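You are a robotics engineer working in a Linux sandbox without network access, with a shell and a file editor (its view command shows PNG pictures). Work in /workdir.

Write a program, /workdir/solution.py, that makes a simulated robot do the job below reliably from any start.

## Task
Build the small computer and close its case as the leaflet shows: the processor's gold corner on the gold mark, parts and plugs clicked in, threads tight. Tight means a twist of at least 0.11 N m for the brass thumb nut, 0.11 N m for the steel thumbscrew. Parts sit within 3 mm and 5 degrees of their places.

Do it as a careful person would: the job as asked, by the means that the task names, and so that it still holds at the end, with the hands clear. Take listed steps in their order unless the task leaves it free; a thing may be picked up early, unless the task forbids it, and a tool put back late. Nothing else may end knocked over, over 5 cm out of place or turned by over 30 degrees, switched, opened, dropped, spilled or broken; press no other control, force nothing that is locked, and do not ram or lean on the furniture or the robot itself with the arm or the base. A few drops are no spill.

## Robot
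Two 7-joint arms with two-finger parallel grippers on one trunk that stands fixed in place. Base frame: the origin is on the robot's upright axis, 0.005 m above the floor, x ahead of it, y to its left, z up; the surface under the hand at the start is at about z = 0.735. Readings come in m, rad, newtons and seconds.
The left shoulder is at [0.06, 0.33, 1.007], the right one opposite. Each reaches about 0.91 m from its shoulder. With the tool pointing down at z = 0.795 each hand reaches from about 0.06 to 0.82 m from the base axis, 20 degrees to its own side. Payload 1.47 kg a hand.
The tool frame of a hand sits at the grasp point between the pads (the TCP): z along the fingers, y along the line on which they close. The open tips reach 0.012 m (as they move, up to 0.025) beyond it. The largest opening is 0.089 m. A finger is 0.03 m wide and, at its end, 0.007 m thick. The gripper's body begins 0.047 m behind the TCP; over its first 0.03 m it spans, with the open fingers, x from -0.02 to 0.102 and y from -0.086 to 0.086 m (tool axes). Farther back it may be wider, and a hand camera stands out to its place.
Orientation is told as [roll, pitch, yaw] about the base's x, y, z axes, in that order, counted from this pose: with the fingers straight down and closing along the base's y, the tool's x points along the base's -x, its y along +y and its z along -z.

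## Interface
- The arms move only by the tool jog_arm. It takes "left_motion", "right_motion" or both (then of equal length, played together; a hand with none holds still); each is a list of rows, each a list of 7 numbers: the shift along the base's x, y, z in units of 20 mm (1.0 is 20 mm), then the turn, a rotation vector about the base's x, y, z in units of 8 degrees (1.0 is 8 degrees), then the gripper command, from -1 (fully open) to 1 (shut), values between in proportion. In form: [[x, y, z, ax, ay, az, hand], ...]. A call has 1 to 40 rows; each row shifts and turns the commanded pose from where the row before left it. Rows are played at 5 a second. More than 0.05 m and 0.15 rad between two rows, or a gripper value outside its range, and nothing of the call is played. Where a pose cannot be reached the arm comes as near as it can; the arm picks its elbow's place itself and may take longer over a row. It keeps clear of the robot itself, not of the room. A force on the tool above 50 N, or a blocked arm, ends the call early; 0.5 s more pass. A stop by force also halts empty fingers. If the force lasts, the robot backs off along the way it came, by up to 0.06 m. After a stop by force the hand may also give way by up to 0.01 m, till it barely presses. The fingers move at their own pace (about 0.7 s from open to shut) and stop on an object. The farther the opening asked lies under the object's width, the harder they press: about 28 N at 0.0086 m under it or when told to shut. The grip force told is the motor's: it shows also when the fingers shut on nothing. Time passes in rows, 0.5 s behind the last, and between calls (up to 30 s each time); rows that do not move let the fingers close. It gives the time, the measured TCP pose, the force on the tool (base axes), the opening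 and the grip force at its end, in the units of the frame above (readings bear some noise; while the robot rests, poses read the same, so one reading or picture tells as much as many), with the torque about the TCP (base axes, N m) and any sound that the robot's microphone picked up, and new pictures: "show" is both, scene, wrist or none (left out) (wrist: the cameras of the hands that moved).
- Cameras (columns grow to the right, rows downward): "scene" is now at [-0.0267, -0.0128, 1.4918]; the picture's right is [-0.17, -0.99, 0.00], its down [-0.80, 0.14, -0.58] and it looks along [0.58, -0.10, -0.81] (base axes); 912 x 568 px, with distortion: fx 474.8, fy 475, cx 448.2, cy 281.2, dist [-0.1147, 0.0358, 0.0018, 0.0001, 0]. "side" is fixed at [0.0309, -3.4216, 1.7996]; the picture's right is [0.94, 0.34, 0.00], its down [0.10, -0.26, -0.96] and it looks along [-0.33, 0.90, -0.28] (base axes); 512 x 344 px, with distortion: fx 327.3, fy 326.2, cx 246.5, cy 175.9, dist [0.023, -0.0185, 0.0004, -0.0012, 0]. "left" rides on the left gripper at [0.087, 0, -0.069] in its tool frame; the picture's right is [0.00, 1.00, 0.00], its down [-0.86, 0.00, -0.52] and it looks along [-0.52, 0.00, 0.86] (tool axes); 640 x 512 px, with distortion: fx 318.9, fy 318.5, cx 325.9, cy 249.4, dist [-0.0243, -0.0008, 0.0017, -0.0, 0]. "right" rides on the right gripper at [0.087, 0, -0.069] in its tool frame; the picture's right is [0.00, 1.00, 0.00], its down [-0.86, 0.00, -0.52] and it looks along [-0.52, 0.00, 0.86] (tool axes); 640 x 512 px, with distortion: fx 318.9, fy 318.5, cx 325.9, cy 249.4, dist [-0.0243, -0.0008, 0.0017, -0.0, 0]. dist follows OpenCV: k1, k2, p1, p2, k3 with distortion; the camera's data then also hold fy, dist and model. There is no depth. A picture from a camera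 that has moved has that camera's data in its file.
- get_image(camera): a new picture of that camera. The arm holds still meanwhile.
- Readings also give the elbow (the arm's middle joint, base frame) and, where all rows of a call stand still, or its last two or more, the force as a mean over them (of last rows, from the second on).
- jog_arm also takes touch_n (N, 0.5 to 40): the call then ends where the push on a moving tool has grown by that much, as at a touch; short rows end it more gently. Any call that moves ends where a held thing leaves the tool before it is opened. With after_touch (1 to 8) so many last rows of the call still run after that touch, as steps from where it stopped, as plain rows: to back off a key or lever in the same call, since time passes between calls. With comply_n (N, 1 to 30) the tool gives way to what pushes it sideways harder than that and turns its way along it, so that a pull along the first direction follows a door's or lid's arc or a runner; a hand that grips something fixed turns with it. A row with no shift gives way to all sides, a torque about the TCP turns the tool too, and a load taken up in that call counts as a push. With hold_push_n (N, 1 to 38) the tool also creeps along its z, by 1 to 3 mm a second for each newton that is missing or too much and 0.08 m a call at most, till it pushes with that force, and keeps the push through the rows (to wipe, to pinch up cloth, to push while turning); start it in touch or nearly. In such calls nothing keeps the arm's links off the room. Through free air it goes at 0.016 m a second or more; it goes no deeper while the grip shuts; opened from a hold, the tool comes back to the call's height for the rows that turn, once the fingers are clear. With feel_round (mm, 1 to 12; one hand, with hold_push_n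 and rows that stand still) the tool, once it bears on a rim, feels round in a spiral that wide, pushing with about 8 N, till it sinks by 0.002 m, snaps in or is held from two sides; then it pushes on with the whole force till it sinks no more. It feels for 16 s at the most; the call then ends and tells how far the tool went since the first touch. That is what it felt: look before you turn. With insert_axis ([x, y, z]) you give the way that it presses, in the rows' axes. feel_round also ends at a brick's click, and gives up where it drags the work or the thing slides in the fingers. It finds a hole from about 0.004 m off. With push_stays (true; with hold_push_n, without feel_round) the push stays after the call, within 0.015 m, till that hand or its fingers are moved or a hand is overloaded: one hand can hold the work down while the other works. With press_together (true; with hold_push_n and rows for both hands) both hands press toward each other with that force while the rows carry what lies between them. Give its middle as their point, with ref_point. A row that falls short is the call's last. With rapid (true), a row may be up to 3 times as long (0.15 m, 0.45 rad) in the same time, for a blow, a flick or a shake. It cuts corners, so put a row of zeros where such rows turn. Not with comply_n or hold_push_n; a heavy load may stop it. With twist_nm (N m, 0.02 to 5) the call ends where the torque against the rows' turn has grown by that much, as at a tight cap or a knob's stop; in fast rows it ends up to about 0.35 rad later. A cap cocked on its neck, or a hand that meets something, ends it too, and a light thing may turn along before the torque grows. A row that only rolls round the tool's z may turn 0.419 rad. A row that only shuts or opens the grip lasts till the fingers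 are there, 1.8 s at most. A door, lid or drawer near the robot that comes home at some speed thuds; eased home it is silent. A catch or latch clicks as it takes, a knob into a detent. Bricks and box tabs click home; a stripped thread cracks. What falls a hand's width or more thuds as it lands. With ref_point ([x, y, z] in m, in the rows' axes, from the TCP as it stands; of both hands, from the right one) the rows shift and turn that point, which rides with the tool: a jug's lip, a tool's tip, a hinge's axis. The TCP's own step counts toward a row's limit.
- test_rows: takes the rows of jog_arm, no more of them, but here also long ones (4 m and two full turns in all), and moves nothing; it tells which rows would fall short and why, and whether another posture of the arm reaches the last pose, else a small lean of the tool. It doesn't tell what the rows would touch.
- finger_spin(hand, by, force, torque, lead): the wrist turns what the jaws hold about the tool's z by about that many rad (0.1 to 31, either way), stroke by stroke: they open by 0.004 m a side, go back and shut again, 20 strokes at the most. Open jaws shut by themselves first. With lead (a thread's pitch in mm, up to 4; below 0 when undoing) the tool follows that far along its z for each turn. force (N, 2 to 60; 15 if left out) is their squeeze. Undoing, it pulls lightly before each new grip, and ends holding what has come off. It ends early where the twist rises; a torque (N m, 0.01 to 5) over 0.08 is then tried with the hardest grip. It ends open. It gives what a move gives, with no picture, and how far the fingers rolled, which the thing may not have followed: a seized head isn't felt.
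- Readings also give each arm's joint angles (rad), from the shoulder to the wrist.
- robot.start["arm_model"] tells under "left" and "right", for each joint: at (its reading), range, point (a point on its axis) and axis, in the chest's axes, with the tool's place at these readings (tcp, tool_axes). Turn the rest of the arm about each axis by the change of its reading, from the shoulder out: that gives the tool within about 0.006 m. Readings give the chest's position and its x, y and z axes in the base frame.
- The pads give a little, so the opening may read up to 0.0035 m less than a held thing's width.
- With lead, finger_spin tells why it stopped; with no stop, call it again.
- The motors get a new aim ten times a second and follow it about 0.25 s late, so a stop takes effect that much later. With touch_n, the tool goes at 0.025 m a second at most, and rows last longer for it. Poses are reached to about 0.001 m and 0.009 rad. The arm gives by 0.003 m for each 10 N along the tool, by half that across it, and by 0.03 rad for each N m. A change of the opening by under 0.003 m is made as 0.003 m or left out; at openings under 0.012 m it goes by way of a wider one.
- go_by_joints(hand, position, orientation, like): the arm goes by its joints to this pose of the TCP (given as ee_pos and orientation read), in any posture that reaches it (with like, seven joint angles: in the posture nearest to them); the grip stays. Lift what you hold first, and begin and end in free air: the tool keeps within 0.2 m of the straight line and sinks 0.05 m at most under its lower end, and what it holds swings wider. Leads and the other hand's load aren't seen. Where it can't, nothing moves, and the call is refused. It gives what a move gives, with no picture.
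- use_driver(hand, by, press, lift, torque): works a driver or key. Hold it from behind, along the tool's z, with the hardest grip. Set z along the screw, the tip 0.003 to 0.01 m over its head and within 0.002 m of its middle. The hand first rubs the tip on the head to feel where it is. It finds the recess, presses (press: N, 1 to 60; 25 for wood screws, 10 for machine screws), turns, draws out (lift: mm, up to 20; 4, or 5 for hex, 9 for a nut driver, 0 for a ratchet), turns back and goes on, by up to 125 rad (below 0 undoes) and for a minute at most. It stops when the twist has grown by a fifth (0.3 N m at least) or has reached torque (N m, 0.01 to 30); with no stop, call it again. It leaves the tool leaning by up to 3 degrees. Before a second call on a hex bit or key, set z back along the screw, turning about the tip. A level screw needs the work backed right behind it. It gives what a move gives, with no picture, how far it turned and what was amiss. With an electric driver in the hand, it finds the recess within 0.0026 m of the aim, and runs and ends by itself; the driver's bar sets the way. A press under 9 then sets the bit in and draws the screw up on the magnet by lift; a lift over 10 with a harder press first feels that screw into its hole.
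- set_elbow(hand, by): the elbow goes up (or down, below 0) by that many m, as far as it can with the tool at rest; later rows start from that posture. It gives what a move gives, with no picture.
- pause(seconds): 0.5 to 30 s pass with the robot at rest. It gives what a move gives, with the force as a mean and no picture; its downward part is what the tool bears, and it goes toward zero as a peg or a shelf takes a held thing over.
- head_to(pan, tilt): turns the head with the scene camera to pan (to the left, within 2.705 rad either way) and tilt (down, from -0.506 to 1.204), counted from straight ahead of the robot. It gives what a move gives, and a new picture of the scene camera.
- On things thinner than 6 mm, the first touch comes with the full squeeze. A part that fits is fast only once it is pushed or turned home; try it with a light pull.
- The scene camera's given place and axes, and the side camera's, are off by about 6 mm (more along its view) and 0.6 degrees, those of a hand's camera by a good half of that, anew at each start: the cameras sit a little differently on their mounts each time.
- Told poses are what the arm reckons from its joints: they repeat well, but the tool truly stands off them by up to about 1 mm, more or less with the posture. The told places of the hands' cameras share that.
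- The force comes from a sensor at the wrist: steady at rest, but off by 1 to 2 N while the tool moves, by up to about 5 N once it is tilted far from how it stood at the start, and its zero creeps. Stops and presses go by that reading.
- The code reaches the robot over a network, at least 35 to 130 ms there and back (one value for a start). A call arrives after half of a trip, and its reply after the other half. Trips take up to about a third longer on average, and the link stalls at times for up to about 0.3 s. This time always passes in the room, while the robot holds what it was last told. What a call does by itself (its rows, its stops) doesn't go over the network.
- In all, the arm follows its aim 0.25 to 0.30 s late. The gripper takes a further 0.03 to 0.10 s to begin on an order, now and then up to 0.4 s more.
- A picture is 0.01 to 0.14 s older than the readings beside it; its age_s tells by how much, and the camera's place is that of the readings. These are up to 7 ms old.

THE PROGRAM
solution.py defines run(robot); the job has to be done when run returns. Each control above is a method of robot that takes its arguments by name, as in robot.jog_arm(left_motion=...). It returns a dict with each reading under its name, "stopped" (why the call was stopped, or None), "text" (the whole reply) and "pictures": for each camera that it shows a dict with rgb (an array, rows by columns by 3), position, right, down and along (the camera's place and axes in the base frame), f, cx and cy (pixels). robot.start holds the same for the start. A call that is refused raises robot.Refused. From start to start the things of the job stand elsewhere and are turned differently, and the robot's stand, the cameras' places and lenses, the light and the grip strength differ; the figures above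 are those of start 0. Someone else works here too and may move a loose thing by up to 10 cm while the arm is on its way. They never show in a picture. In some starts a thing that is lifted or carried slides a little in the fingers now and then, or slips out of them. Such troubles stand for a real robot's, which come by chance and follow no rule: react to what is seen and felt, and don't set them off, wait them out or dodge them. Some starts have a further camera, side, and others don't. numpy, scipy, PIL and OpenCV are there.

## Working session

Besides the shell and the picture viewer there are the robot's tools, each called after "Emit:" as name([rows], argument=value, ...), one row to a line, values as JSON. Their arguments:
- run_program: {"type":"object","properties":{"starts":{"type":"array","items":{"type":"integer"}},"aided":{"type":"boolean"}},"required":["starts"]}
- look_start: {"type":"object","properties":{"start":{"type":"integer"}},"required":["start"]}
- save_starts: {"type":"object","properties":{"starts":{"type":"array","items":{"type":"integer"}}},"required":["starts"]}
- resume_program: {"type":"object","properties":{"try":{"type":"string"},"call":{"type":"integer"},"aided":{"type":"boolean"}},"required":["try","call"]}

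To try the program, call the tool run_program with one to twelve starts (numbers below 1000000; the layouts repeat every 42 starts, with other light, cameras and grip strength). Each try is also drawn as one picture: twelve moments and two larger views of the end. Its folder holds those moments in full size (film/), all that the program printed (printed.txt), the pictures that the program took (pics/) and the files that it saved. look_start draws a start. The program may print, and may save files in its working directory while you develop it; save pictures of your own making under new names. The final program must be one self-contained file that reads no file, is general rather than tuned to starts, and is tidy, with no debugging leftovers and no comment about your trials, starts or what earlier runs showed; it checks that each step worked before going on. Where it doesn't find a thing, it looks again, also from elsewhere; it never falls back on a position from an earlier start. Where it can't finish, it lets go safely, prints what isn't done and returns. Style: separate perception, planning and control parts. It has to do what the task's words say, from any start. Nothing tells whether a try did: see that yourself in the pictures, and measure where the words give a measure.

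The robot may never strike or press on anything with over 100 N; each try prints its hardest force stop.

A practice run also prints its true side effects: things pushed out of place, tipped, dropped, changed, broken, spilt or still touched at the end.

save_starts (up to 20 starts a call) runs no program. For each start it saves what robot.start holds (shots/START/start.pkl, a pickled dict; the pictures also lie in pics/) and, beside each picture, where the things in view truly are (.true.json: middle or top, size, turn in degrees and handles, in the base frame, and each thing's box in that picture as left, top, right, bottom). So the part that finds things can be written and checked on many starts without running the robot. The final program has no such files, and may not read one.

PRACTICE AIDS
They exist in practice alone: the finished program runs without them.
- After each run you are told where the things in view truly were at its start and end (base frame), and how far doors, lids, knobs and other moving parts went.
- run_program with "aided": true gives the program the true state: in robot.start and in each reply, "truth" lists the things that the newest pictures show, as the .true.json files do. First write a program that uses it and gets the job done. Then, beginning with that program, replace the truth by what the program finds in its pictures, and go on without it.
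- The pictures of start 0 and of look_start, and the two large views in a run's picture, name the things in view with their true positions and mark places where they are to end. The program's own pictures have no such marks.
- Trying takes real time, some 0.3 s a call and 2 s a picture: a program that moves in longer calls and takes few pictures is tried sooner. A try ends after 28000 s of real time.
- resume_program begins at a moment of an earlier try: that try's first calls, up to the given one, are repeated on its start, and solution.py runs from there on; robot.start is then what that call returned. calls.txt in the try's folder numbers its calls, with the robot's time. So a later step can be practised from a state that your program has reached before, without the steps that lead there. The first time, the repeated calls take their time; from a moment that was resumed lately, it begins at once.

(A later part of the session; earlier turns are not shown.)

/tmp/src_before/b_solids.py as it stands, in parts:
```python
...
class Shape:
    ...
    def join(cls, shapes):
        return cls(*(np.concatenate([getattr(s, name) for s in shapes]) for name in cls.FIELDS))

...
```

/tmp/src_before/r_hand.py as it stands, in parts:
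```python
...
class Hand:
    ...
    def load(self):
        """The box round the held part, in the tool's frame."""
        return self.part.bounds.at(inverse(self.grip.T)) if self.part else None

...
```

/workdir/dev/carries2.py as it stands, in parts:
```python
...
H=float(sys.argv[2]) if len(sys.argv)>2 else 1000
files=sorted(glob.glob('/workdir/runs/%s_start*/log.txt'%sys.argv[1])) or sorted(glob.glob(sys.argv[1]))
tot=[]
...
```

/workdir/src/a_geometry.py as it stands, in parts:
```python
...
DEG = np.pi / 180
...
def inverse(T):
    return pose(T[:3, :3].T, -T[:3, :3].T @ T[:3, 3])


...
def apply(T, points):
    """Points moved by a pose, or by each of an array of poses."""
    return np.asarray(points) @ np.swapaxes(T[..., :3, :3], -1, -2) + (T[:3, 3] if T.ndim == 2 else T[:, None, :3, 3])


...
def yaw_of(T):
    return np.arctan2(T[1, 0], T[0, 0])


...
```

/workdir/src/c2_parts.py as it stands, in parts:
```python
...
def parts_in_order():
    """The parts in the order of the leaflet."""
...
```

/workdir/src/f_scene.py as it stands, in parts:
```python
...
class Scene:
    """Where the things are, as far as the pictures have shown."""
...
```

```bash
cd /workdir && for f in runs/0{18,22,25,27}_start*/log.txt; do echo $f $(grep -m3 "^search left thumbscrew" $f | head -1 | grep -o "\[[^]]*\]" | head -1) $(grep -m1 "^search right thumbscrew" $f | grep -o "\[[^]]*\]" | head -1); done | sed 's/runs\///;s/\/log.txt//' | column -c 200; cat src/k_kinematics.py src/m_paths.py
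```

```text
# ======================================================================================
# Planning: postures, paths, grasps and viewpoints
# ======================================================================================

TIGHTEST_FOLD = 2.85  # of the elbow: beyond it the wrist meets the arm's own foot
JOINT_STIFFNESS = np.array((1200, 1200, 800, 800, 800, 640, 640))
TOOL_GIVE = np.diag((0.17 * MM, 0.17 * MM, 0.3 * MM, 0.028, 0.028, 0.028))


class Kinematics:
    """Closed-form kinematics of one arm, built from the model that the robot tells."""

    def __init__(self, model, chest):
        self.at = np.array(model["at"])
        self.low, self.high = np.array(model["range"]).T
        self.high[3] = TIGHTEST_FOLD
        self.points = apply(chest, model["point"])
        self.axes = unit(np.array(model["axis"]) @ chest[:3, :3].T)
        tool_axes = Rotation.from_matrix(np.array(model["tool_axes"]).T).as_matrix()
        self.tool = chest @ pose(tool_axes, model["tcp"])
        shoulder, upper, elbow, wrist, flange = self.points[[0, 2, 3, 4, 6]]
        hinge, ahead, across = self.axes[3], self.axes[4] * np.sign(self.axes[4] @ (wrist - elbow)), self.axes[5]
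        balls = [(2, elbow, 0.06), (4, wrist, 0.055), (1, shoulder - 0.07 * self.axes[1], 0.065),
                 (2, (shoulder + upper) / 2, 0.065), (3, elbow + 0.095 * hinge, 0.06),
                 (3, wrist - 0.27 * ahead + 0.07 * hinge, 0.055), (4, wrist + 0.035 * across, 0.055),
                 (4, wrist - 0.085 * ahead + 0.035 * across, 0.05), (5, wrist - 0.02 * across, 0.055),
                 (5, flange - self.axes[6] * ((flange - wrist) @ self.axes[6]), 0.055), (5, flange, 0.05)]
        balls += [(3, wrist - back * ahead, 0.055) for back in (0.12, 0.18, 0.25)]
        self.ball_links, self.ball_places, self.ball_radii = (np.array(column) for column in zip(*balls))
        self.shoulder = shoulder

    def forward(self, joints):
        """Tool poses and the places of the balls that stand for the arm, for an array of postures."""
        angles = np.atleast_2d(joints) - self.at
        T, places = np.eye(4), np.zeros((len(angles), len(self.ball_links), 3))
        for link, (axis, point, angle) in enumerate(zip(self.axes, self.points, angles.T)):
            step = np.tile(np.eye(4), (len(angles), 1, 1))
            step[:, :3, :3] = axis_rotations(axis, angle)
            step[:, :3, 3] = point - step[:, :3, :3] @ point
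            T = T @ step
            places[:, self.ball_links == link] = apply(T, self.ball_places[self.ball_links == link])
        return T @ self.tool, places

    def give(self, joints):
        """How far the tool is shifted and turned by each newton that pushes on it."""
        T, *nudged = self.forward(joints + 1e-4 * np.eye(8, 7, -1))[0]
        J = np.array([step_between(T, other) for other in nudged]).T / 1e-4
        return (J / JOINT_STIFFNESS @ J.T + TOOL_GIVE)[:, :3]

    @staticmethod
    def _two_turns(first, second, v, w, branch):
        """Angles a, b with rot(first, a) rot(second, b) v = w for square axes (NaN if none)."""
        along_first, along_second = w @ first, v @ second
        with np.errstate(invalid="ignore"):
            across = branch * np.sqrt(np.sum(v * v, -1) - along_first ** 2 - along_second ** 2 + 1e-9)
        middle = np.outer(along_first, first) + np.outer(along_second, second) \
            + np.outer(across, np.cross(first, second))
        return angle_about(first, middle, w), angle_about(second, v, middle)

    def postures(self, T, count=150):
        """All postures within the joints' ranges that reach T, sampled along the last joint."""
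        S, E, W, F = self.points[[0, 3, 4, 6]]
        a = self.axes
        t7 = np.tile(np.linspace(self.low[6], self.high[6], count) - self.at[6], 4)
        wrist_branch, shoulder_branch = np.repeat([[1, 1, -1, -1], [1, -1, 1, -1]], count, axis=1)
        G = T @ inverse(self.tool)
        R6 = G[:3, :3] @ axis_rotations(a[6], -t7)
        reach = S - apply(G, F) - R6 @ (W - F)
        upper, fore = np.linalg.norm(S - E), np.linalg.norm(W - E)
        bend = angle_about(a[3], S - E, W - E)
        with np.errstate(invalid="ignore"):
            t4 = np.sign(bend) * np.arccos((upper ** 2 + fore ** 2 - np.sum(reach ** 2, 1)) / (2 * upper * fore)) - bend
        t5, t6 = self._two_turns(a[4], a[5], np.einsum("nji,nj->ni", R6, reach),
                                 axis_rotations(a[3], -t4) @ (S - E) + E - W, wrist_branch)
        R3 = R6 @ axis_rotations(a[5], -t6) @ axis_rotations(a[4], -t5) @ axis_rotations(a[3], -t4)
        t1, t2 = self._two_turns(a[0], a[1], np.tile(a[2], (len(t7), 1)), R3 @ a[2], shoulder_branch)
        t3 = angle_about(a[2], a[1], axis_rotations(a[1], -t2) @ axis_rotations(a[0], -t1) @ R3 @ a[1])
        middle = (self.low + self.high) / 2
        joints = middle + wrap(np.stack([t1, t2, t3, t4, t5, t6, t7], 1) + self.at - middle)
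        return joints[self.margin(joints) > 0]

    def margin(self, joints):
        """How far each posture is from the nearest end of a joint's range."""
        return np.minimum(joints - self.low, self.high - joints).min(-1)

    def swivel(self, places):
        """How far the elbow is swung from straight up, about the line from shoulder to wrist."""
        elbow, line = places[:, 0] - self.shoulder, unit(places[:, 1] - self.shoulder)
        side = unit(np.cross(Z, line))
        return np.arctan2(np.sum(elbow * side, 1), np.sum(elbow * np.cross(line, side), 1))
HAND_BALLS = np.array([(0, side * y, z, r) for side in (-1, 1)
                       for y, z, r in ((0.015, 0.005, 0.025), (0.04, -0.005, 0.025), (0.06, -0.055, 0.03))]
                      + [(0, 0, -0.09, 0.055), (0.094, 0, -0.082, 0.025)])
SHOULDER_BALLS = (0, 0.11), (0.14, 0.06)  # depth under the shoulder and radius
FOLLOW_LIMIT = 1.0  # rad that a joint may turn while the tool goes straight from one pose to the next
BACKHAND_COST = 1.3  # of working with the wrist bent backward: the way there and back is a wide, high swing
LOADED_SWAY = 0.07  # rad that a loaded tool may stray from the shortest turn; beyond that the robot picks a way of its own


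class Reach:
    """Postures and joint paths of one arm that keep off the obstacles and off the other arm's balls."""

    def __init__(self, kinematics, obstacles, other_balls=None, load=None):
        self.kinematics, self.obstacles, self.other_balls = kinematics, obstacles, other_balls
        self.loaded = load is not None
        self.most_sway = LOADED_SWAY if self.loaded else np.pi
        self.hand_balls = HAND_BALLS if load is None else np.vstack([HAND_BALLS, np.c_[load.corners(), np.full(8, 0.005)]])

    def balls(self, joints):
        """Places (postures by balls) and radii of the balls of the arm, then of the hand and its load."""
        tools, places = self.kinematics.forward(joints)
        return (np.concatenate([places, apply(tools, self.hand_balls[:, :3])], 1),
                np.r_[self.kinematics.ball_radii, self.hand_balls[:, 3]])

    def room(self, joints, with_hand=True):
        """The clearance of each ball in each posture; without the hand, that counts against the robot itself only."""
        places, radii = self.balls(joints)
        arm, room = len(self.kinematics.ball_radii), np.ones(places.shape[:2])
        count = len(radii) if with_hand else arm
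        room[:, :count] = self.obstacles.distance(places[:, :count])
        for depth, radius in SHOULDER_BALLS:
            room[:, arm:] = np.minimum(room[:, arm:], np.linalg.norm(places[:, arm:] - self.kinematics.shoulder + depth * Z, axis=2) - radius)
        if self.other_balls is not None:
            others, other_radii = self.other_balls
            apart = cdist(places.reshape(-1, 3), others.reshape(-1, 3)) - np.tile(other_radii, len(others))
            room = np.minimum(room, apart.min(1).reshape(room.shape))
        return room - radii

    def hand_room(self, T):
        """The clearance of the hand and its load at a tool pose, or at each of an array of them."""
        return (self.obstacles.distance(apply(T, self.hand_balls[:, :3])) - self.hand_balls[:, 3]).min(-1)

    def above(self, T):
        """The tool pose, raised until the hand and its load are clear of the obstacles."""
        poses = np.array([shift(z=height) @ T for height in np.arange(0, 0.25, 0.01)])
        room = self.hand_room(poses)
        return poses[np.argmax(room > min(0.02, room.max() - 0.003))]

    def strain(self, joints):
        """How awkward each posture is."""
        swivel = self.kinematics.swivel(self.kinematics.forward(joints)[1])
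        return (0.5 * swivel ** 2 + 0.06 * joints[:, 2] ** 2 + 0.04 * joints[:, 4] ** 2
                + 32 * np.maximum(0, 0.25 - self.kinematics.margin(joints)) ** 2
                + 3 * np.maximum(0, 0.8 - joints[:, 3]) + 2 * np.maximum(0, 0.35 - np.abs(joints[:, 5])))

    def posture(self, poses, near=None, pull=0.05, backhand=BACKHAND_COST):
        """The best posture at the first pose from which the tool can go straight through the others, and its cost."""
        costs, later = 0, None
        for T in reversed(poses):
            joints = self.kinematics.postures(T)
            if not len(joints):
                return None, np.inf
            own = self.strain(joints)
            keep = np.argsort(own)[:70]
            joints, room = joints[keep], self.room(joints[keep], with_hand=False).min(1)
            own = np.where(room > 0.005, own[keep] / len(poses) + 1500 * np.maximum(0, 0.045 - room) ** 2, np.inf)
            if later is not None:
                change = np.abs(joints[:, None] - later).max(2)
                own += (costs + np.where(change < FOLLOW_LIMIT, change ** 2, np.inf)).min(1)
            costs, later = own, joints
        costs = costs + backhand * (later[:, 5] < 0)
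        if near is not None:
            costs += pull * np.abs(later - near).max(1) + (0.3 + 2 * self.loaded) * (later[:, 5] * near[5] < 0)
        return later[costs.argmin()], costs.min()

    def passable(self, start, end):
        """Whether the straight way between two postures is free."""
        room = self.room(np.linspace(start, end, 4 + int(np.abs(end - start).max() / 0.08)))
        return np.all(room > np.minimum(0.025, room[[0, -1]].min(0) - 0.004))

    def legs(self, start, end):
        """The straight way between two postures, cut into legs that are as direct as the robot demands."""
        tools, middle = self.kinematics.forward(np.linspace(start, end, 15))[0], (start + end) / 2
        tips = tools[:, :3, 3]
        if (tips[:, 2].min() > tips[[0, -1], 2].min() - 0.04 and gap(tools[7], halfway(tools[0], tools[-1]))[1] <= self.most_sway
                and np.linalg.norm(tips - np.linspace(tips[0], tips[-1], 15), axis=1).max() < 0.17):
            return [end]
        return self.legs(start, middle) + self.legs(middle, end)

    def stopovers(self, start, end):
        """Postures near the way between two others, with the tool raised or drawn in."""
        for arm_share, roll_share in ((0, 0), (1, 1), (0.5, 0.5), (0, 1), (1, 0), (0.5, 0), (0.5, 1)):
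            joints = start + (end - start) * np.r_[[arm_share] * 6, roll_share]
            T = self.kinematics.forward(joints)[0][0]
            inward = unit((0.4, self.kinematics.shoulder[1] * 0.7, T[2, 3]) - T[:3, 3])
            for offset in (*np.outer((0, 0.04, 0.08, 0.16), Z), -0.1 * T[:3, 2], 0.04 * Z + 0.14 * inward, 0.22 * Z + 0.12 * inward):
                options = self.kinematics.postures(shift(*offset) @ T)
                if len(options):
                    options = options[np.argsort(np.sum((options - joints) ** 2, 1))[:30]]
                    yield options[np.minimum(self.room(options).min(1), 0.04).argmax()]

    def scattered(self, start, end):
        """Easy, free postures scattered round the way between two others, most densely at its ends."""
        chance = np.random.default_rng(0)
        shares, spreads = chance.uniform(-0.5, 1.5, (2000, 1)).clip(0, 1), chance.uniform(0.1, 0.45, (2000, 1))
        joints = start + (end - start) * shares + spreads * chance.normal(size=(2000, 7))
        easy = self.strain(joints) < 0.4 + self.strain(np.array([start, end])).max()
        return joints[easy & (self.kinematics.margin(joints) > 0.08) & (self.room(joints).min(1) > 0.045)][:150]

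    def route_among(self, nodes):
        """The quickest free way from the first of some postures to the second, or None. A load is kept low."""
        heights = self.kinematics.forward(nodes)[0][:, 2, 3]
        times = 0.9 + cdist(nodes, nodes) + 300 * self.loaded * np.maximum(heights - heights[:2].max(), 0) ** 2
        for _ in range(8 * len(nodes)):
            length, before = dijkstra(times, indices=0, return_predecessors=True)
            if not np.isfinite(length[1]):
                break
            path = [1]
            while path[0]:
                path.insert(0, before[path[0]])
            blocked = next((leg for leg in zip(path, path[1:]) if not self.passable(*nodes[list(leg)])), None)
            if blocked is None:
                return [joints for leg in zip(path, path[1:]) for joints in self.legs(*nodes[list(leg)])]
            times[blocked] = np.inf
        return None

    def route(self, start, end, trail, roundabout=True):
        """Postures to pass through on the way from one to another, if any. The trail by which the arm came may lead out again."""
        if self.passable(start, end):
            return self.legs(start, end)
        nodes = np.array([start, end, *trail, *(joints for joints in self.stopovers(start, end) if self.room(joints).min() > 0.015)])
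        return self.route_among(nodes) or roundabout and self.route_among(np.vstack([nodes, self.scattered(start, end)]))


def tool_to_see(target, direction, distance, toward):
    """The tool pose that puts the camera at a distance from the target, on the `toward` side of the fingers."""
    sight = facing(-direction, toward, target + direction * distance)
    return sight @ turn(Z * np.pi / 2) @ turn(X * -8 * DEG) @ inverse(CAMERA_ON_TOOL)bash: column: command not found
grep: runs/022_start*/log.txt: No such file or directory
grep: runs/022_start*/log.txt: No such file or directory
```

```bash
cd /workdir && cat dev/lab.py | head -60; cat dev/fake.py | head -80
```

```text
import glob,os,sys,pickle,time
os.makedirs('/tmp/t',exist_ok=True); os.chdir('/tmp/t')
for _f in sorted(glob.glob('/workdir/src/*.py'))+['/workdir/dev/devlog.py']: exec(compile(open(_f).read(),_f,'exec'))
os.chdir('/workdir'); sys.path.insert(0,'/workdir/dev')
from tools import mont
np.set_printoptions(precision=2,suppress=True,linewidth=200,legacy='1.25')
log=print
def load_view(f,mounts=None):
    d=pickle.load(open(f,'rb')); v=View.__new__(View); v.touch=None; v.__dict__.update(d); v.blinds=Shape(*d['blinds']); v.mount=np.eye(4) if mounts is None else mounts[v.side]; v.name=os.path.basename(f)[2:-4]; v.n=int(v.name.split('_')[0]); return v
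def load_run(run,mounts=None,pat='*'):
    return sorted((load_view(f,mounts) for f in glob.glob(f'/workdir/runs/{run}/v_{pat}.pkl')),key=lambda v:v.n)
def gam(im,g=0.7): return (255*(im/255.)**g).astype(np.uint8)
def upright(v,im):
    d=v.T[2,:2] if v.T[2,2]>-0.95 else v.T[0,:2]
    if abs(d[1])>abs(d[0]): return np.ascontiguousarray(im if d[1]<0 else im[::-1,::-1])
    return np.ascontiguousarray(np.rot90(im,1 if d[0]>0 else -1))
def onz(v,uv,z):
    n=cv2.undistortPoints(np.array(uv,float).reshape(-1,1,2),v.K,v.dist).reshape(-1,2); r=np.c_[n,np.ones(len(n))]@v.T[:3,:3].T
    return v.eye+r*((z-v.eye[2])/r[:,2])[:,None]
def overlay(v,S,scenery,scale=3,g=0.7,crop=None,pad=8,size=None,dots=True):
    e=Edges(v,S,scenery,2.5)
    if not len(e.points): crop=crop or (0,0,640,512)
    x0,y0,x1,y1=crop or (*np.maximum(e.pixels.min(0)-pad,0).astype(int),*(e.pixels.max(0)+pad).astype(int))
    if size: scale=size/max(x1-x0,y1-y0)
    im=cv2.resize(gam(v.rgb[y0:y1,x0:x1,::-1],g),None,fx=scale,fy=scale,interpolation=cv2.INTER_CUBIC)
    if len(e.points) and dots:
        pl,st=peaks(e.response(3)); ok=(st*(abs(pl)<0.8)).max(1)>0.4
        for q,o in zip((e.pixels-(x0,y0)+.5)*scale-.5,ok): cv2.circle(im,tuple((q*8).astype(int)),7 if scale>1.5 else 3,(255,255,0) if o else (255,0,255),-1,cv2.LINE_8,3)
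    return upright(v,im)
class Fake:
    """kinematic stand-in"""
    class Refused(Exception): pass
    def __init__(s,i):
        s.start=pickle.load(open(f'/workdir/shots/{i}/start.pkl' if i<12 else f'/workdir/known/{i}_start.pkl','rb')); s.d=dict(s.start,stopped=None); s.d.pop('arm_model'); s.d['pictures']=pickle.load(open('/workdir/shots/0/start.pkl','rb'))['pictures']; s.H={k:Hand(s,k,s.d) for k in('left','right')}
    def go_by_joints(s,hand,position,orientation,like): s.d.update({hand+'_ee_pos':position,hand+'_orientation':orientation,hand+'_joint angles':like}); s.d['time']+=2.5; s.d['stopped']=None; return dict(s.d)
    def jog_arm(s,**k):
        far={}
        for side,h in s.H.items():
            T=h.T
            for r in k.get(side+'_motion',[]):
                T=pose((turn(np.array(r[3:6])*8*DEG)@T)[:3,:3],T[:3,3]+np.array(r[:3])*.02); s.d[side+'_width']=max((1-r[6])*WIDEST/2,s.w.get(side,0)); s.d['time']+=.2
            if side+'_motion' in k:
                Q=h.kinematics.postures(T)
                while not len(Q): T=stepped(T,0.2*step_between(T,h.T)); Q=h.kinematics.postures(T); far['out of reach']=1
                q=Q[np.abs(Q-h.joints).max(1).argmin()]
                s.go_by_joints(side,T[:3,3],Rotation.from_matrix((T@TOOL_DOWN)[:3,:3]).as_euler('xyz'),q); s.d['time']-=2
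        s.last=str(k.keys()); return dict(s.d,stopped='twist' if 'twist_nm' in k else None,**far)
    last=''; w={}
    def finger_spin(s,**k): return dict(s.d,stopped='torque asked')
    def get_image(s,camera): return s.d
def dry(i,run,only=()):
    global save_view,ATTEMPTS
    save_view=lambda *a:None; ATTEMPTS=4
    R=Fake(i); B=Builder(R); S=B.scene; F=pickle.load(open(f'/workdir/known/{i}.pkl','rb'))[1]
    def fc(v): S.case.T=F[0]; S.bench.T=F[1]; S.leaflet.T=F[0]@shift(.18,.33); return True
    def ff(v):
        log('views',len(v))
        for t,T in zip(S.things,F): t.T=T
        return True
    S.find_case=fc; S.calibrate=lambda *v:True; S.orient=lambda *a:None; S.find_fixtures=ff; B.track_down=lambda p:False; S.find=lambda p,v,t=None:setattr(p,'astray',False) or 1; S.follow=lambda *a,**k:True; S.anchor=lambda v:[np.eye(4)]*len(v)
    g=B.grasp
    def grasp(st,p,*a): R.w[st.hand.side]=st.grip.width; return g(st,p,*a)
    B.grasp=grasp; S.settle=lambda *a:None; sd=B.screw_down; B.screw_down=lambda *a:sd(*a) or True; ph=B.press_home; B.press_home=lambda p:ph(p) or B.planner.pressing(p) is not None
    def pr(h,*a): h.clicked=True; return 0
    B.press=pr; B.start_thread=lambda h:None; ld=B.lay_down
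    def lay(h):
        p=h.part; ld(h); m=apply(p.T,p.middle); r=min((flat_pose(0,0,S.level,a*DEG)@r for r in p.rests for a in range(0,360,5)),key=lambda T:min(gap(T@w,p.T)[1] for w in p.twins)); p.T=shift(*(m-apply(r,p.middle))[:2])@r
    B.lay_down=lay
    B.survey()
    for p in S.parts:
        t=time.time(); log('PART',p.name)
        try:
            if not only or any(o in p.name for o in only): persist(B.install,p)
        except Exception as e: log('GAVEUP',p.name,e if isinstance(e,Failed) else traceback.format_exc())
        for h in B.hands: h.part=None
        p.T=S.case.T@p.seat; p.seated=True; p.home=('case',p.seat); log('  cpu %.1f'%(time.time()-t))
    log('calls',NCALL[0],'time',R.d['time']); return B
def state(i,upto=None):
    """builder with the scene of start i, parts before `upto` seated, hands parked"""
    global save_view
    save_view=lambda *a:None
    R=Fake(i); B=Builder(R); S=B.scene
    for t,T in zip(S.things,pickle.load(open(f'/workdir/known/{i}.pkl','rb'))[1]): t.T=T
    for h in B.hands: h.swing(B.planner.parked[h])
    for p in S.parts:
        if upto is None or upto in p.name: return B,S,B.planner,p
        p.T=S.case.T@p.seat; p.seated=True; p.home=('case',p.seat)
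```

```bash
cd /workdir && cat src/c0_gripper.py src/c2_parts.py; grep -n "SCREW\|thumb_head" src/c1_shapes.py
```

```text
BLACK, DARK, GREY, STEEL, WHITE = (22, 22, 22), (48, 48, 50), (135, 138, 148), (150, 150, 145), (215, 212, 200)
BOARD_GREEN, CARD_GREEN, RED, BLUE = (25, 70, 38), (30, 100, 50), (175, 35, 32), (45, 90, 175)
BRASS, ORANGE, BENCH_BLUE, ZINC = (175, 130, 45), (180, 100, 40), (125, 170, 205), (105, 108, 105)

NICKEL, COPPER = (150, 142, 125), (105, 60, 20)
WIDEST = 0.0888
CAMERA_ON_TOOL = facing((-0.517, 0, 0.856), Y, (0.087, 0, -0.069))


def strut(a, b, thickness, width):
    """A link of the gripper between two points (y, z) in mm."""
    a, b = np.array(a), np.array(b)
    link = box(width, np.linalg.norm(b - a) + 0.8 * thickness, thickness, DARK, sharp=False)
    return moved(shift_mm(0, *(a + b) / 2) @ turn(X * np.arctan2(*(b - a)[::-1])), link)


def tip_reach(opening):
    """How far the finger tips stand beyond the TCP: they swing on links 55 mm long."""
    return np.sqrt(0.055 ** 2 - (opening / 2 - 0.009) ** 2) - 0.0299


@functools.lru_cache(200)
def gripper_shape(opening):
    """The hand in its tool frame; the two pads come first."""
    h, t = opening / 2 / MM, tip_reach(opening) / MM
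    pivot, knuckle, elbow = (h + 9.5, t - 45), (h + 26, t - 60), (48 + h - h * h / 170, -42 - 0.2 * h - h * h / 125)
    finger = (box(31, (h, h + 6.8), (t - 39, t), DARK, sharp=False)
              + box(17, (h + 6, h + 13), (t - 42, t - 6), DARK, sharp=False)
              + strut(pivot, knuckle, 14, 17) + strut(knuckle, elbow, 12, 14) + strut(pivot, (20, -76), 13, 27))
    body = (box((-24, 31), 102, (-77, -48), WHITE, sharp=False) + box(98, 106, (-150, -77), WHITE, sharp=False)
            + rod(0, 0, (-250, -150), 90, WHITE, sharp=False))
    camera = box(29, 30, 29, DARK, sharp=False) + box((-70, 0), 14, 14, DARK, sharp=False)
    fingers = [solid for pair in zip(finger, moved(turn(Z * np.pi), finger)) for solid in pair]
    return Shape.of(fingers, body, moved(shift_mm(94, 0, -82) @ turn(Y * -31 * DEG), camera))
@dataclass(eq=False)
class Grip:
    """A pose of the tool in a part's frame, the part's width between the pads, and the side that the tool slants in from."""
    T: np.ndarray
    width: float
    cost: float = 0.0
    slant: tuple = (0, 0, 0)

    def backed(self, distance):
        return shift(*distance * unit(self.slant - self.T[:3, 2])) @ self.T


@dataclass(eq=False)
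class Thing:
    name: str
    shape: Shape
    tilts: tuple = ((0, 0),)     # for each face that it can lie on: the degrees by which it is tipped about x, then y
    twins: tuple = (np.eye(4),)  # the turns that leave it looking the same
    T: np.ndarray = None

    def __post_init__(self):
        self.bounds = self.shape.bounds()
        hard = HOOD_BULK if self.shape is HOOD else self.shape[self.shape.hard]
        self.bulk = hard if len(hard) < 5 else self.bounds
        self.middle, self.size = self.bounds.centre[0], self.bounds.radius[0]
        self.rests = [self.tipped(*tilt) for tilt in self.tilts]
        self.misses = []  # the poses at which the fingers did not get hold of it

    @property
    def placed(self):
        return self.shape.at(self.T)

    @property
    def centre(self):
        return apply(self.T, self.middle)

    def tipped(self, about_x, about_y):
        """The pose in which it touches a level, with its middle over the origin."""
        T = turn(Y * about_y * DEG) @ turn(X * about_x * DEG) @ shift(*-self.middle)
        return shift(z=-self.shape.at(T).corners()[:, 2].min()) @ T

    def slant(self, T, poses):
        """By how much a pose is tipped against the nearest of some others."""
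        return np.arccos(min(1, np.max(np.array(poses)[:, 2, :3] @ np.array(self.twins)[:, :3, :3] @ T[2, :3])))

    def leanings(self):
        """A spread of the poses that it can take only by leaning on something."""
        poses = list(self.rests)
        for T in itertools.starmap(self.tipped, itertools.product(range(0, 180, 10), range(0, 360, 10))):
            if self.slant(T, poses) > 26 * DEG:
                poses.append(T)
        return poses[len(self.rests):]


@dataclass(eq=False)
class Part(Thing):
    seat: np.ndarray = None      # where it belongs, in the case's frame
    depth: float = 0.0           # how far above its seat it meets the rim
    standoff: float = 0.0        # how far in front of its seat it is brought down, to keep off the rear wall
    drop: float = 0.0            # how far above its seat the fingers may have to let it go
    rest: float = 0.0            # how far above its seat it rests until it is clicked in or screwed down
    most: float = 42             # the hardest push that is tried for its click, in newtons
    pitch: float = 0.0           # of its thread, in mm
    grips: tuple = ()            # grips that can seat it
    spare_grips: tuple = ()      # grips that can only lift it
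    presses: tuple = ()          # ways of setting the finger tips on its top
    home: tuple = None           # the name of the thing that holds it, and its pose there
    origin: tuple = None         # the home that it was taken from, and may have slipped back into
    berth: np.ndarray = None     # for a plug on its lead: where it can lie, in the case's frame
    meeting: np.ndarray = None   # for a plug: where it changes hands, in the case's frame
    detour: tuple = None         # for a plug: by how many mm its way bends, to clear the case and keep the lead slack
    astray: bool = False         # whether it has left the place where it was last seen
    evidence: tuple = 0          # how much speaks for each of the ways round that only its markings tell apart
    engaged: bool = False        # whether it was found to be on its thread already
    attempts: int = 0
    seated: bool = False

    @property
    def clicks(self):
        return self.rest > 0 and not self.pitch


def pinch(tips, along, closing, width, cost=0.0, slant=(0, 0, 0)):
    """The two grips, one for each side of the camera, that put the finger tips at a point (mm)."""
    tcp = np.array(tips) * MM - along * tip_reach(width * MM)
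    return [Grip(facing(along, side * np.cross(closing, along), tcp), width * MM, cost, slant) for side in (1, -1)]


def top_pinch(tips, closing, width, slant=(0, 0, 0)):
    """Grips from straight above, and leaning ones that let the arm reach further."""
    ways = [(-Z, 0)] + [(unit(side * np.cross(closing, Z) - Z), 0.4) for side in (-0.4, 0.4)]
    return [grip for along, cost in ways for grip in pinch(tips + (8 + 3 * cost) * Z + 8 * along, along, closing, width, cost, slant)]


def turns(count, axis=Z, height=0):
    return [shift_mm(z=height) @ turn(axis * 2 * np.pi * k / count) @ shift_mm(z=-height) for k in range(count)]


def plug(name, shape, socket, berth, meeting, detour, grips, spare_grips):
    """A plug that lies on the power supply; the places are in mm."""
    berth = shift_mm(*berth) @ turn(X * -90 * DEG)
    return Part(name, shape, ((90, 0), (-90, 0)), seat=shift_mm(*socket, 17.3), depth=9.4 * MM, rest=3.7 * MM,
                grips=grips, spare_grips=spare_grips, home=("case", berth), berth=berth,
                meeting=shift_mm(*meeting) @ turn(X * -55 * DEG), detour=detour)


FAN_TURNS = [face @ side for face in turns(2) for side in turns(4, X, 30)]
CELL_TURNS = [face @ side for face in turns(2) for side in turns(12, X, 10)]


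def parts_in_order():
    """The parts in the order of the leaflet."""
    upright, overturned, on_sides = (0, 0), (180, 0), ((90, 0), (-90, 0))
    processor = Part("processor", PROCESSOR, (upright, overturned), seat=shift_mm(-2.8, 54, 21.7), depth=3.2 * MM, drop=2.4 * MM,
                     grips=pinch((0, 0, 2), -Z, Y, 38) + pinch((0, 0, 2), -Z, X, 38) + pinch((11, 0, 6.2), -bearing(180, 20), Y, 38, 3)
                     + [grip for z in (2, 3.5) for azimuth in (45, 135) for grip in pinch((0, 0, z), -Z, bearing(azimuth), 55.5, z)],
                     home=("tray", shift_mm(z=16)))
    cooler = Part("cooler", COOLER, (upright, overturned, (90, 0)), seat=shift_mm(-3, 53.8, 27), depth=12.2 * MM, twins=turns(2),
                  grips=top_pinch(24 * Z, Y, 58) + pinch((0, 0, 24), -Z, X, 58, 0.3))
    nuts = [Part(f"{name} thumb nut", NUT, ((0, 82.7), overturned), seat=shift_mm(x, y, 29.7), depth=10.9 * MM, rest=5 * MM, pitch=0.7,
                 twins=turns(12), grips=pinch((0, 0, 39.5), -Z, Y, 18) + pinch((6.5, 0, 43), -bearing(180, 15), Y, 18, 1),
                 spare_grips=pinch((3, 0, 18), X, Y, 8) + pinch((2.5, 0, 2), bearing(0, 97.3), Y, 8, 0.3) + pinch((5, 0, 52), X, Y, 18, 0.3))
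            for name, (x, y) in zip(("rear", "front"), STUD_PLACES)]
    cell = Part("clock cell", CELL, ((0, 90),), seat=shift_mm(-86, 77, 15.5), depth=8.2 * MM, rest=3.5 * MM, most=27, twins=turns(2),
                grips=pinch((0, 0, 11.5), -Z, X, 3.2) + pinch((0, 0, 15), -Z, X, 3.2, 1),
                spare_grips=pinch((1.6, 0, -2), X, Y, 20, 1), home=("tray", shift_mm(0, -57, 4)))
    sink = Part("heat sink", HEAT_SINK, (upright, overturned, (90, 0), (0, 90)), seat=shift_mm(-60, 130, 17), depth=3.3 * MM, rest=1.5 * MM,
                twins=turns(2), presses=pinch((0, 0, 19.7), -Z, X, 0),
                grips=[grip for aside in (0, 12) for way in (Y, X) for grip in pinch(8 * Z + aside * np.cross(way, Z), -Z, way, 32, aside / 6)])
    memory = [Part(f"{name} memory module", MEMORY, (*on_sides, overturned), seat=shift_mm(-2.9, y + 0.25, 15.3), depth=18.2 * MM, rest=3.7 * MM,
                   grips=top_pinch(19 * Z, Y, 6.8), presses=pinch((0, 0, 34), -Z, X, 0) + pinch((0, 0, 34), -Z, Y, 0),
                   home=("card holder", shift_mm(0, place, 4.5)), evidence=(30, 0, 0, 0))
              for name, y, place in (("left", 2, 25), ("right", -22, 63))]
    cards = [Part(name, shape, ((90, -8.7), (-90, -0.7), (0, 90)), seat=shift_mm(62, y, 16), depth=8.3 * MM, rest=1.5 * MM,
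                  grips=[grip for x, z, lean in ((-2, 48, 0), (0, 49, 14), (2, 50, 25))
                         for grip in pinch((x, 0, z), -bearing(180, lean), Y, 1.6, lean / 10)],
                  spare_grips=pinch((-30, 0, 30), X, Y, 1.6, 0.5), standoff=10 * MM,
                  presses=pinch((-2, 0, 64.3), -Z, X, 0), home=("card holder", shift_mm(0, place, 4.5)))
             for name, shape, y, place in (("sound card", SOUND_CARD, 111, -60), ("network card", NETWORK_CARD, 151, -14))]
    fan = Part("case fan", FAN, ((0, -90), upright), seat=shift_mm(99.7, 28, 50), depth=24 * MM, rest=1.5 * MM, standoff=8 * MM,
               grips=[grip for x, z, lean in ((-13, 45, 5), (-11, 43, 17), (-9, 42, 30))
                      for grip in pinch((x, 0, z), -bearing(180, lean), Y, 60, lean / 60)],
               spare_grips=[Grip(way @ grip.T, grip.width) for way in FAN_TURNS for grip in pinch((-2, 0, 24), -X, Y, 60)],
               presses=pinch((-4, 0, 60), -Z, Y, 0) + pinch((-3, 0, 61), -bearing(180, 10), X, 0))
    plugs = [plug("data plug", DATA_PLUG, (-60, -50), (6.5, -159, 49.3), (-54, -115, 67), (12, 0, 1),
                  top_pinch((-10, 0, 19), Y, 8.3, -0.7 * X), pinch((0, 2.2, 0), Y, X, 15.7) + pinch((0, -0.8, 2), Y, X, 15.7, 4)),
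             plug("power plug", POWER_PLUG, (22.2, -48.6), (57, -159, 50.7), (20, -115, 62), (2, 0, 7),
                  top_pinch((-4, 0, 14), Y, 10.6, -0.7 * X),
                  pinch((31, 3.3, 14.6), Y, Z, 29.3) + pinch((33, 1.8, 14.6), unit(Y + 0.14 * X), Z, 29.3, 2.5))]
    disks = [Part(f"{name} disk", DISK, ((0, 90),), seat=shift_mm(x, y, 11.8), depth=36.2 * MM, rest=1.5 * MM, twins=turns(2),
                  grips=top_pinch(78 * Z, X, 7), presses=pinch((0, 0, 100), -Z, Y, 0), home=("disk holder", shift_mm(place, 0, 5)))
             for name, (x, y), place in zip(("rear", "middle", "front"), BAY_PLACES, (-40, 0, 40))]
    hood = Part("hood", HOOD, seat=shift_mm(2, 2, 5), depth=118 * MM, grips=top_pinch((-10, 0, 128), X, 17.4))
    screws = [Part(f"{name} thumbscrew", SCREW, ((0, 90), (0, 59), overturned), seat=shift_mm(x, y, 115), depth=8.3 * MM, rest=3.9 * MM,
                   pitch=0.8, twins=turns(12),
                   grips=[grip for x, z, lean, cost in ((0, 13.5, 0, 0), (0, 17.3, 0, 0.2), (0, 18.5, 0, 0.8), (6.5, 18, 26, 1), (6.5, 20.5, 26, 1.5))
                          for grip in pinch((x, 0, z), -bearing(180, lean), Y, 18, cost)],
                   spare_grips=pinch((6, 0, 0.3), X, Y, 18) + pinch((4, 0, 26), X, Y, 18) + pinch((0, 0, 7), Z, Y, 3.5)
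                   + pinch((4, 0, -8.7), X, Y, 3.5) + pinch((10, 0, 20), bearing(0, 121), Y, 18))
              for name, (x, y) in zip(("left", "right"), SCREW_PLACES)]
    return [processor, cooler, *nuts, cell, sink, *memory, *cards, fan, *plugs, *disks, hood, *screws]
6:def thumb_head(bottom, shoulder, top, colour):
17:    for x, y in SCREW_PLACES:
49:                    *(spot(0, y, TRAY_TOP, 9) for y in NUT_HOLES), *(spot(0, y, TRAY_TOP, 4.2) for y in SCREW_HOLES))
89:STUD_PLACES, SCREW_PLACES = ((41, 54), (-47, 54)), ((104, 80), (104, -76))
91:BOARD_TOP, TRAY_TOP, NUT_HOLES, SCREW_HOLES = 16, 17, (-117, -162), (-207, -252)
108:NUT = Shape.of(rod(0, 0, (0, 38.6), 8, BRASS), thumb_head(38.6, 48, 48.8, BRASS))
109:SCREW = Shape.of(rod(0, 0, (0, 8.3), 3.5, NICKEL), rod(0, 0, (8.3, 12), 10.5, NICKEL), thumb_head(12, 21.5, 22, NICKEL))
```

```bash
cd /workdir && cat > dev/t_where.py <<'E'
exec(open('/workdir/dev/lab.py').read())
rows=[]
for f in glob.glob('known/*.pkl'):
    b=os.path.basename(f)[:-4]
    if b.isdigit():
        S=Scene(parts_in_order())
        for t,T in zip(S.things,pickle.load(open(f,'rb'))[1]): t.T=T
        loose=[p for p in S.parts if p.pitch and p.T is not None]
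        rows.append((int(b)%42,int(b),'case %3.0f %4.0f %3.0f'%(*S.case.T[:2,3]*1e3,yaw_of(S.case.T)/DEG),' '.join('%4.0f %4.0f %3.0f|'%(*apply(inverse(S.case.T),p.centre)[:2]*1e3,np.degrees(np.arccos(np.clip(p.T[2,2],-1,1)))) for p in loose)))
for r in sorted(rows): print('%2d %3d'%r[:2],*r[2:])
E
OMP_NUM_THREADS=1 python3 dev/t_where.py
```

```text
 0   0 case 551  -60 -14 -229  160  83|  129  242  83| -165  184  90| -218   47  90|
 0  84 case 550  -61 -14 -229  160  83| -229  160  83| -218   47  90| -166  184  90|
 1   1 case 517 -107 -10 -221   80  85| -145   -3  87| -227 -189  90| -230  -43  89|
 1  85 case 517 -109 -10 -147   -2  83| -222   80  83| -229  -43  90| -226 -189  90|
 2   2 case 634  -86   6 -189 -203  83| -212  140  83| -218  197  90| -157  -35  94|
 2  86 case 634  -86   6 -189 -201  84| -212  139  83| -218  197  90| -159  -35  90|
 3   3 case 489   34   6  -79 -229  83| -171  174  83| -149 -224  90|   20 -232  90|
 3  87 case 488   34   6  -78 -229  83| -172  174  83| -148 -223  90|   20 -231  90|
 4   4 case 569   20  14 -157 -173  83| -198 -110  83| -105 -206  90| -177  243  59|
 4  88 case 570   20  14 -157 -173  83| -197 -110  88| -177  247  90| -106 -206  90|
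 5   5 case 621  -40  -8 -180 -201  83| -219  -59  83|  203   -4  90|  -90 -270  90|
 5  89 case 621  -41  -8 -179 -201  83| -218  -60  83|  203   -4  90|  -89 -269  90|
 6   6 case 512  -39 -11 -212   71  83| -195 -320  83| -163 -198  90|  216  -32  90|
 6  90 case 512  -40 -11 -212   71  83| -195 -320  83| -163 -198  90|  216  -32  90|
 7   7 case 542  -22   7 -210  210  83| -174 -187  83|  253 -143  90|  114 -267  90|
 7  91 case 541  -22   8 -211  210  83| -173 -187  83|  253 -142  90|  115 -267  90|
 8   8 case 639  -10 -14 -212  336  83| -147  -61  83| -193  166  90| -168 -207  90|
 8  92 case 638  -11 -14 -212  335  83| -147  -60  83| -167 -207  90| -194  166  90|
 9   9 case 530  -61  10 -182  339  83| -215  -64  83| -196 -181  90| -136 -166  59|
 9  93 case 530  -61  10 -181  338  83| -215  -64  83| -136 -166  59| -195 -181  90|
10  10 case 556  -24  12 -134 -135  83| -137   41  83| -222   -9  90| -163 -197  90|
10  94 case 556  -24  12 -138   41  83| -135 -135  83| -223   -9  90| -223   -9  90|
11  11 case 557   -1  -8 -161 -175  83| -212 -130  83|  -35  217  90| -183 -371  59|
11  95 case 557   -0  -8 -162 -175  83| -212 -130  83|  -35  218  90| -187 -373  27|
12  12 case 550  -15  -9  -18 -231  83| -179 -216  83| -223   27  90| -125 -165  59|
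12  96 case 551  -14  -9 -179 -216  83|  -18 -232  83| -225   27  84| -124 -165  59|
13  13 case 523   59  12 -177 -141  83| -216 -208  83| -210 -291  90|  229 -139  90|
13  97 case 524   59  12 -177 -141  83| -215 -207  83| -210 -291  90|  230 -139  90|
14  14 case 594  -72 -14 -183 -261  83|  -63  271  83| -147    5  90| -177 -202  90|
14  98 case 593  -71 -14  -63  271  83| -183 -261  83| -147    5  90| -177 -202  90|
15  15 case 573  -34  10  115  223  83| -128  -60  83| -184 -188  90| -161  195  90|
15  99 case 573  -35  10 -128  -59  83|  114  224  83| -184 -188  90| -183 -187  90|
16  16 case 490  -16  -8   29  255  83| -244   -2  74| -213   63  90| -166 -193  90|
17  17 case 453  -14   2 -205  -33  83| -156  245  83| -231   20  90| -198  198  90|
18  18 case 533  -79  -9 -155  180  83| -215  169  83| -219 -228  90| -140  -89  90|
19  19 case 438  -63  -0 -230   82  83|  100 -267  83|  172 -119  90| -206 -260  90|
20  20 case 509  -46   3 -211   28  83| -203 -233  83| -213  -84  90| -130  -27  90|
21  21 case 588    1  12 -212 -100  83| -143   41  83| -240  117  90| -193 -303  90|
22  22 case 532  -86 -13 -218   -1  83| -183  149  83|  171 -151  90| -161  243  90|
23  23 case 482   18   3 -213  -26  83| -146  -34  91| -147  -64  90| -227 -155 180|
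24  24 case 522   31  12 -159 -195  83| -239   91  78| -226  -31  90| -227 -105 180|
24  66 case 522   31  12 -159 -195  83| -234   87 140| -227  -31  90| -227 -105 180|
25  25 case 549  -76  -4 -226  -41  83| -128   52  83| -172 -193  90| -136    2  90|
25  67 case 549  -76  -4 -128   51  83| -226  -41  83| -135    1  90| -172 -193  90|
26  26 case 484  -83  -9 -148 -108  83| -136  -67  51| -230  -28  90| -237   53  90|
26  68 case 484  -83  -9 -147 -108  83| -141  -68  83| -230  -28  90| -237   54  90|
27  27 case 475  -44  -4 -166  185  83| -224    9  83| -144  -90  90| -206 -253  90|
27  69 case 476  -45  -4 -167  184  83| -224    8  83| -143  -90  90| -206 -253  90|
28  28 case 490   91   1 -197   96  83| -206  193  83|  207 -219  90|  -82 -245  90|
28  70 case 490   91   1 -197   96  83| -206  193  83|  208 -219  90|  -82 -245  90|
29  29 case 515  136   7  -47  231  83| -214 -105  83| -180 -259  90| -161 -328  90|
29  71 case 514  135   7  -47  232  83| -214 -105  83| -179 -259  90| -161 -328  90|
30  30 case 505   31   3 -154   20  83| -242 -127  75| -215 -259  90| -109 -218  90|
30  72 case 506   31   3 -154   20  78| -242 -127  75| -215 -259  90| -109 -218  90|
31  31 case 525  -27  -8  114 -209  83| -123  328  83| -211 -209  90|   -6 -248  90|
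31  73 case 525  -27  -7  114 -209  83| -123  329  83| -211 -209  90|   -6 -247  90|
```

```bash
cd /workdir && OMP_NUM_THREADS=1 python3 dev/fits.py 027_start89 1061 1227 1272 1318 size=320 cols=4 pad=30
```

```text
(no output)
```

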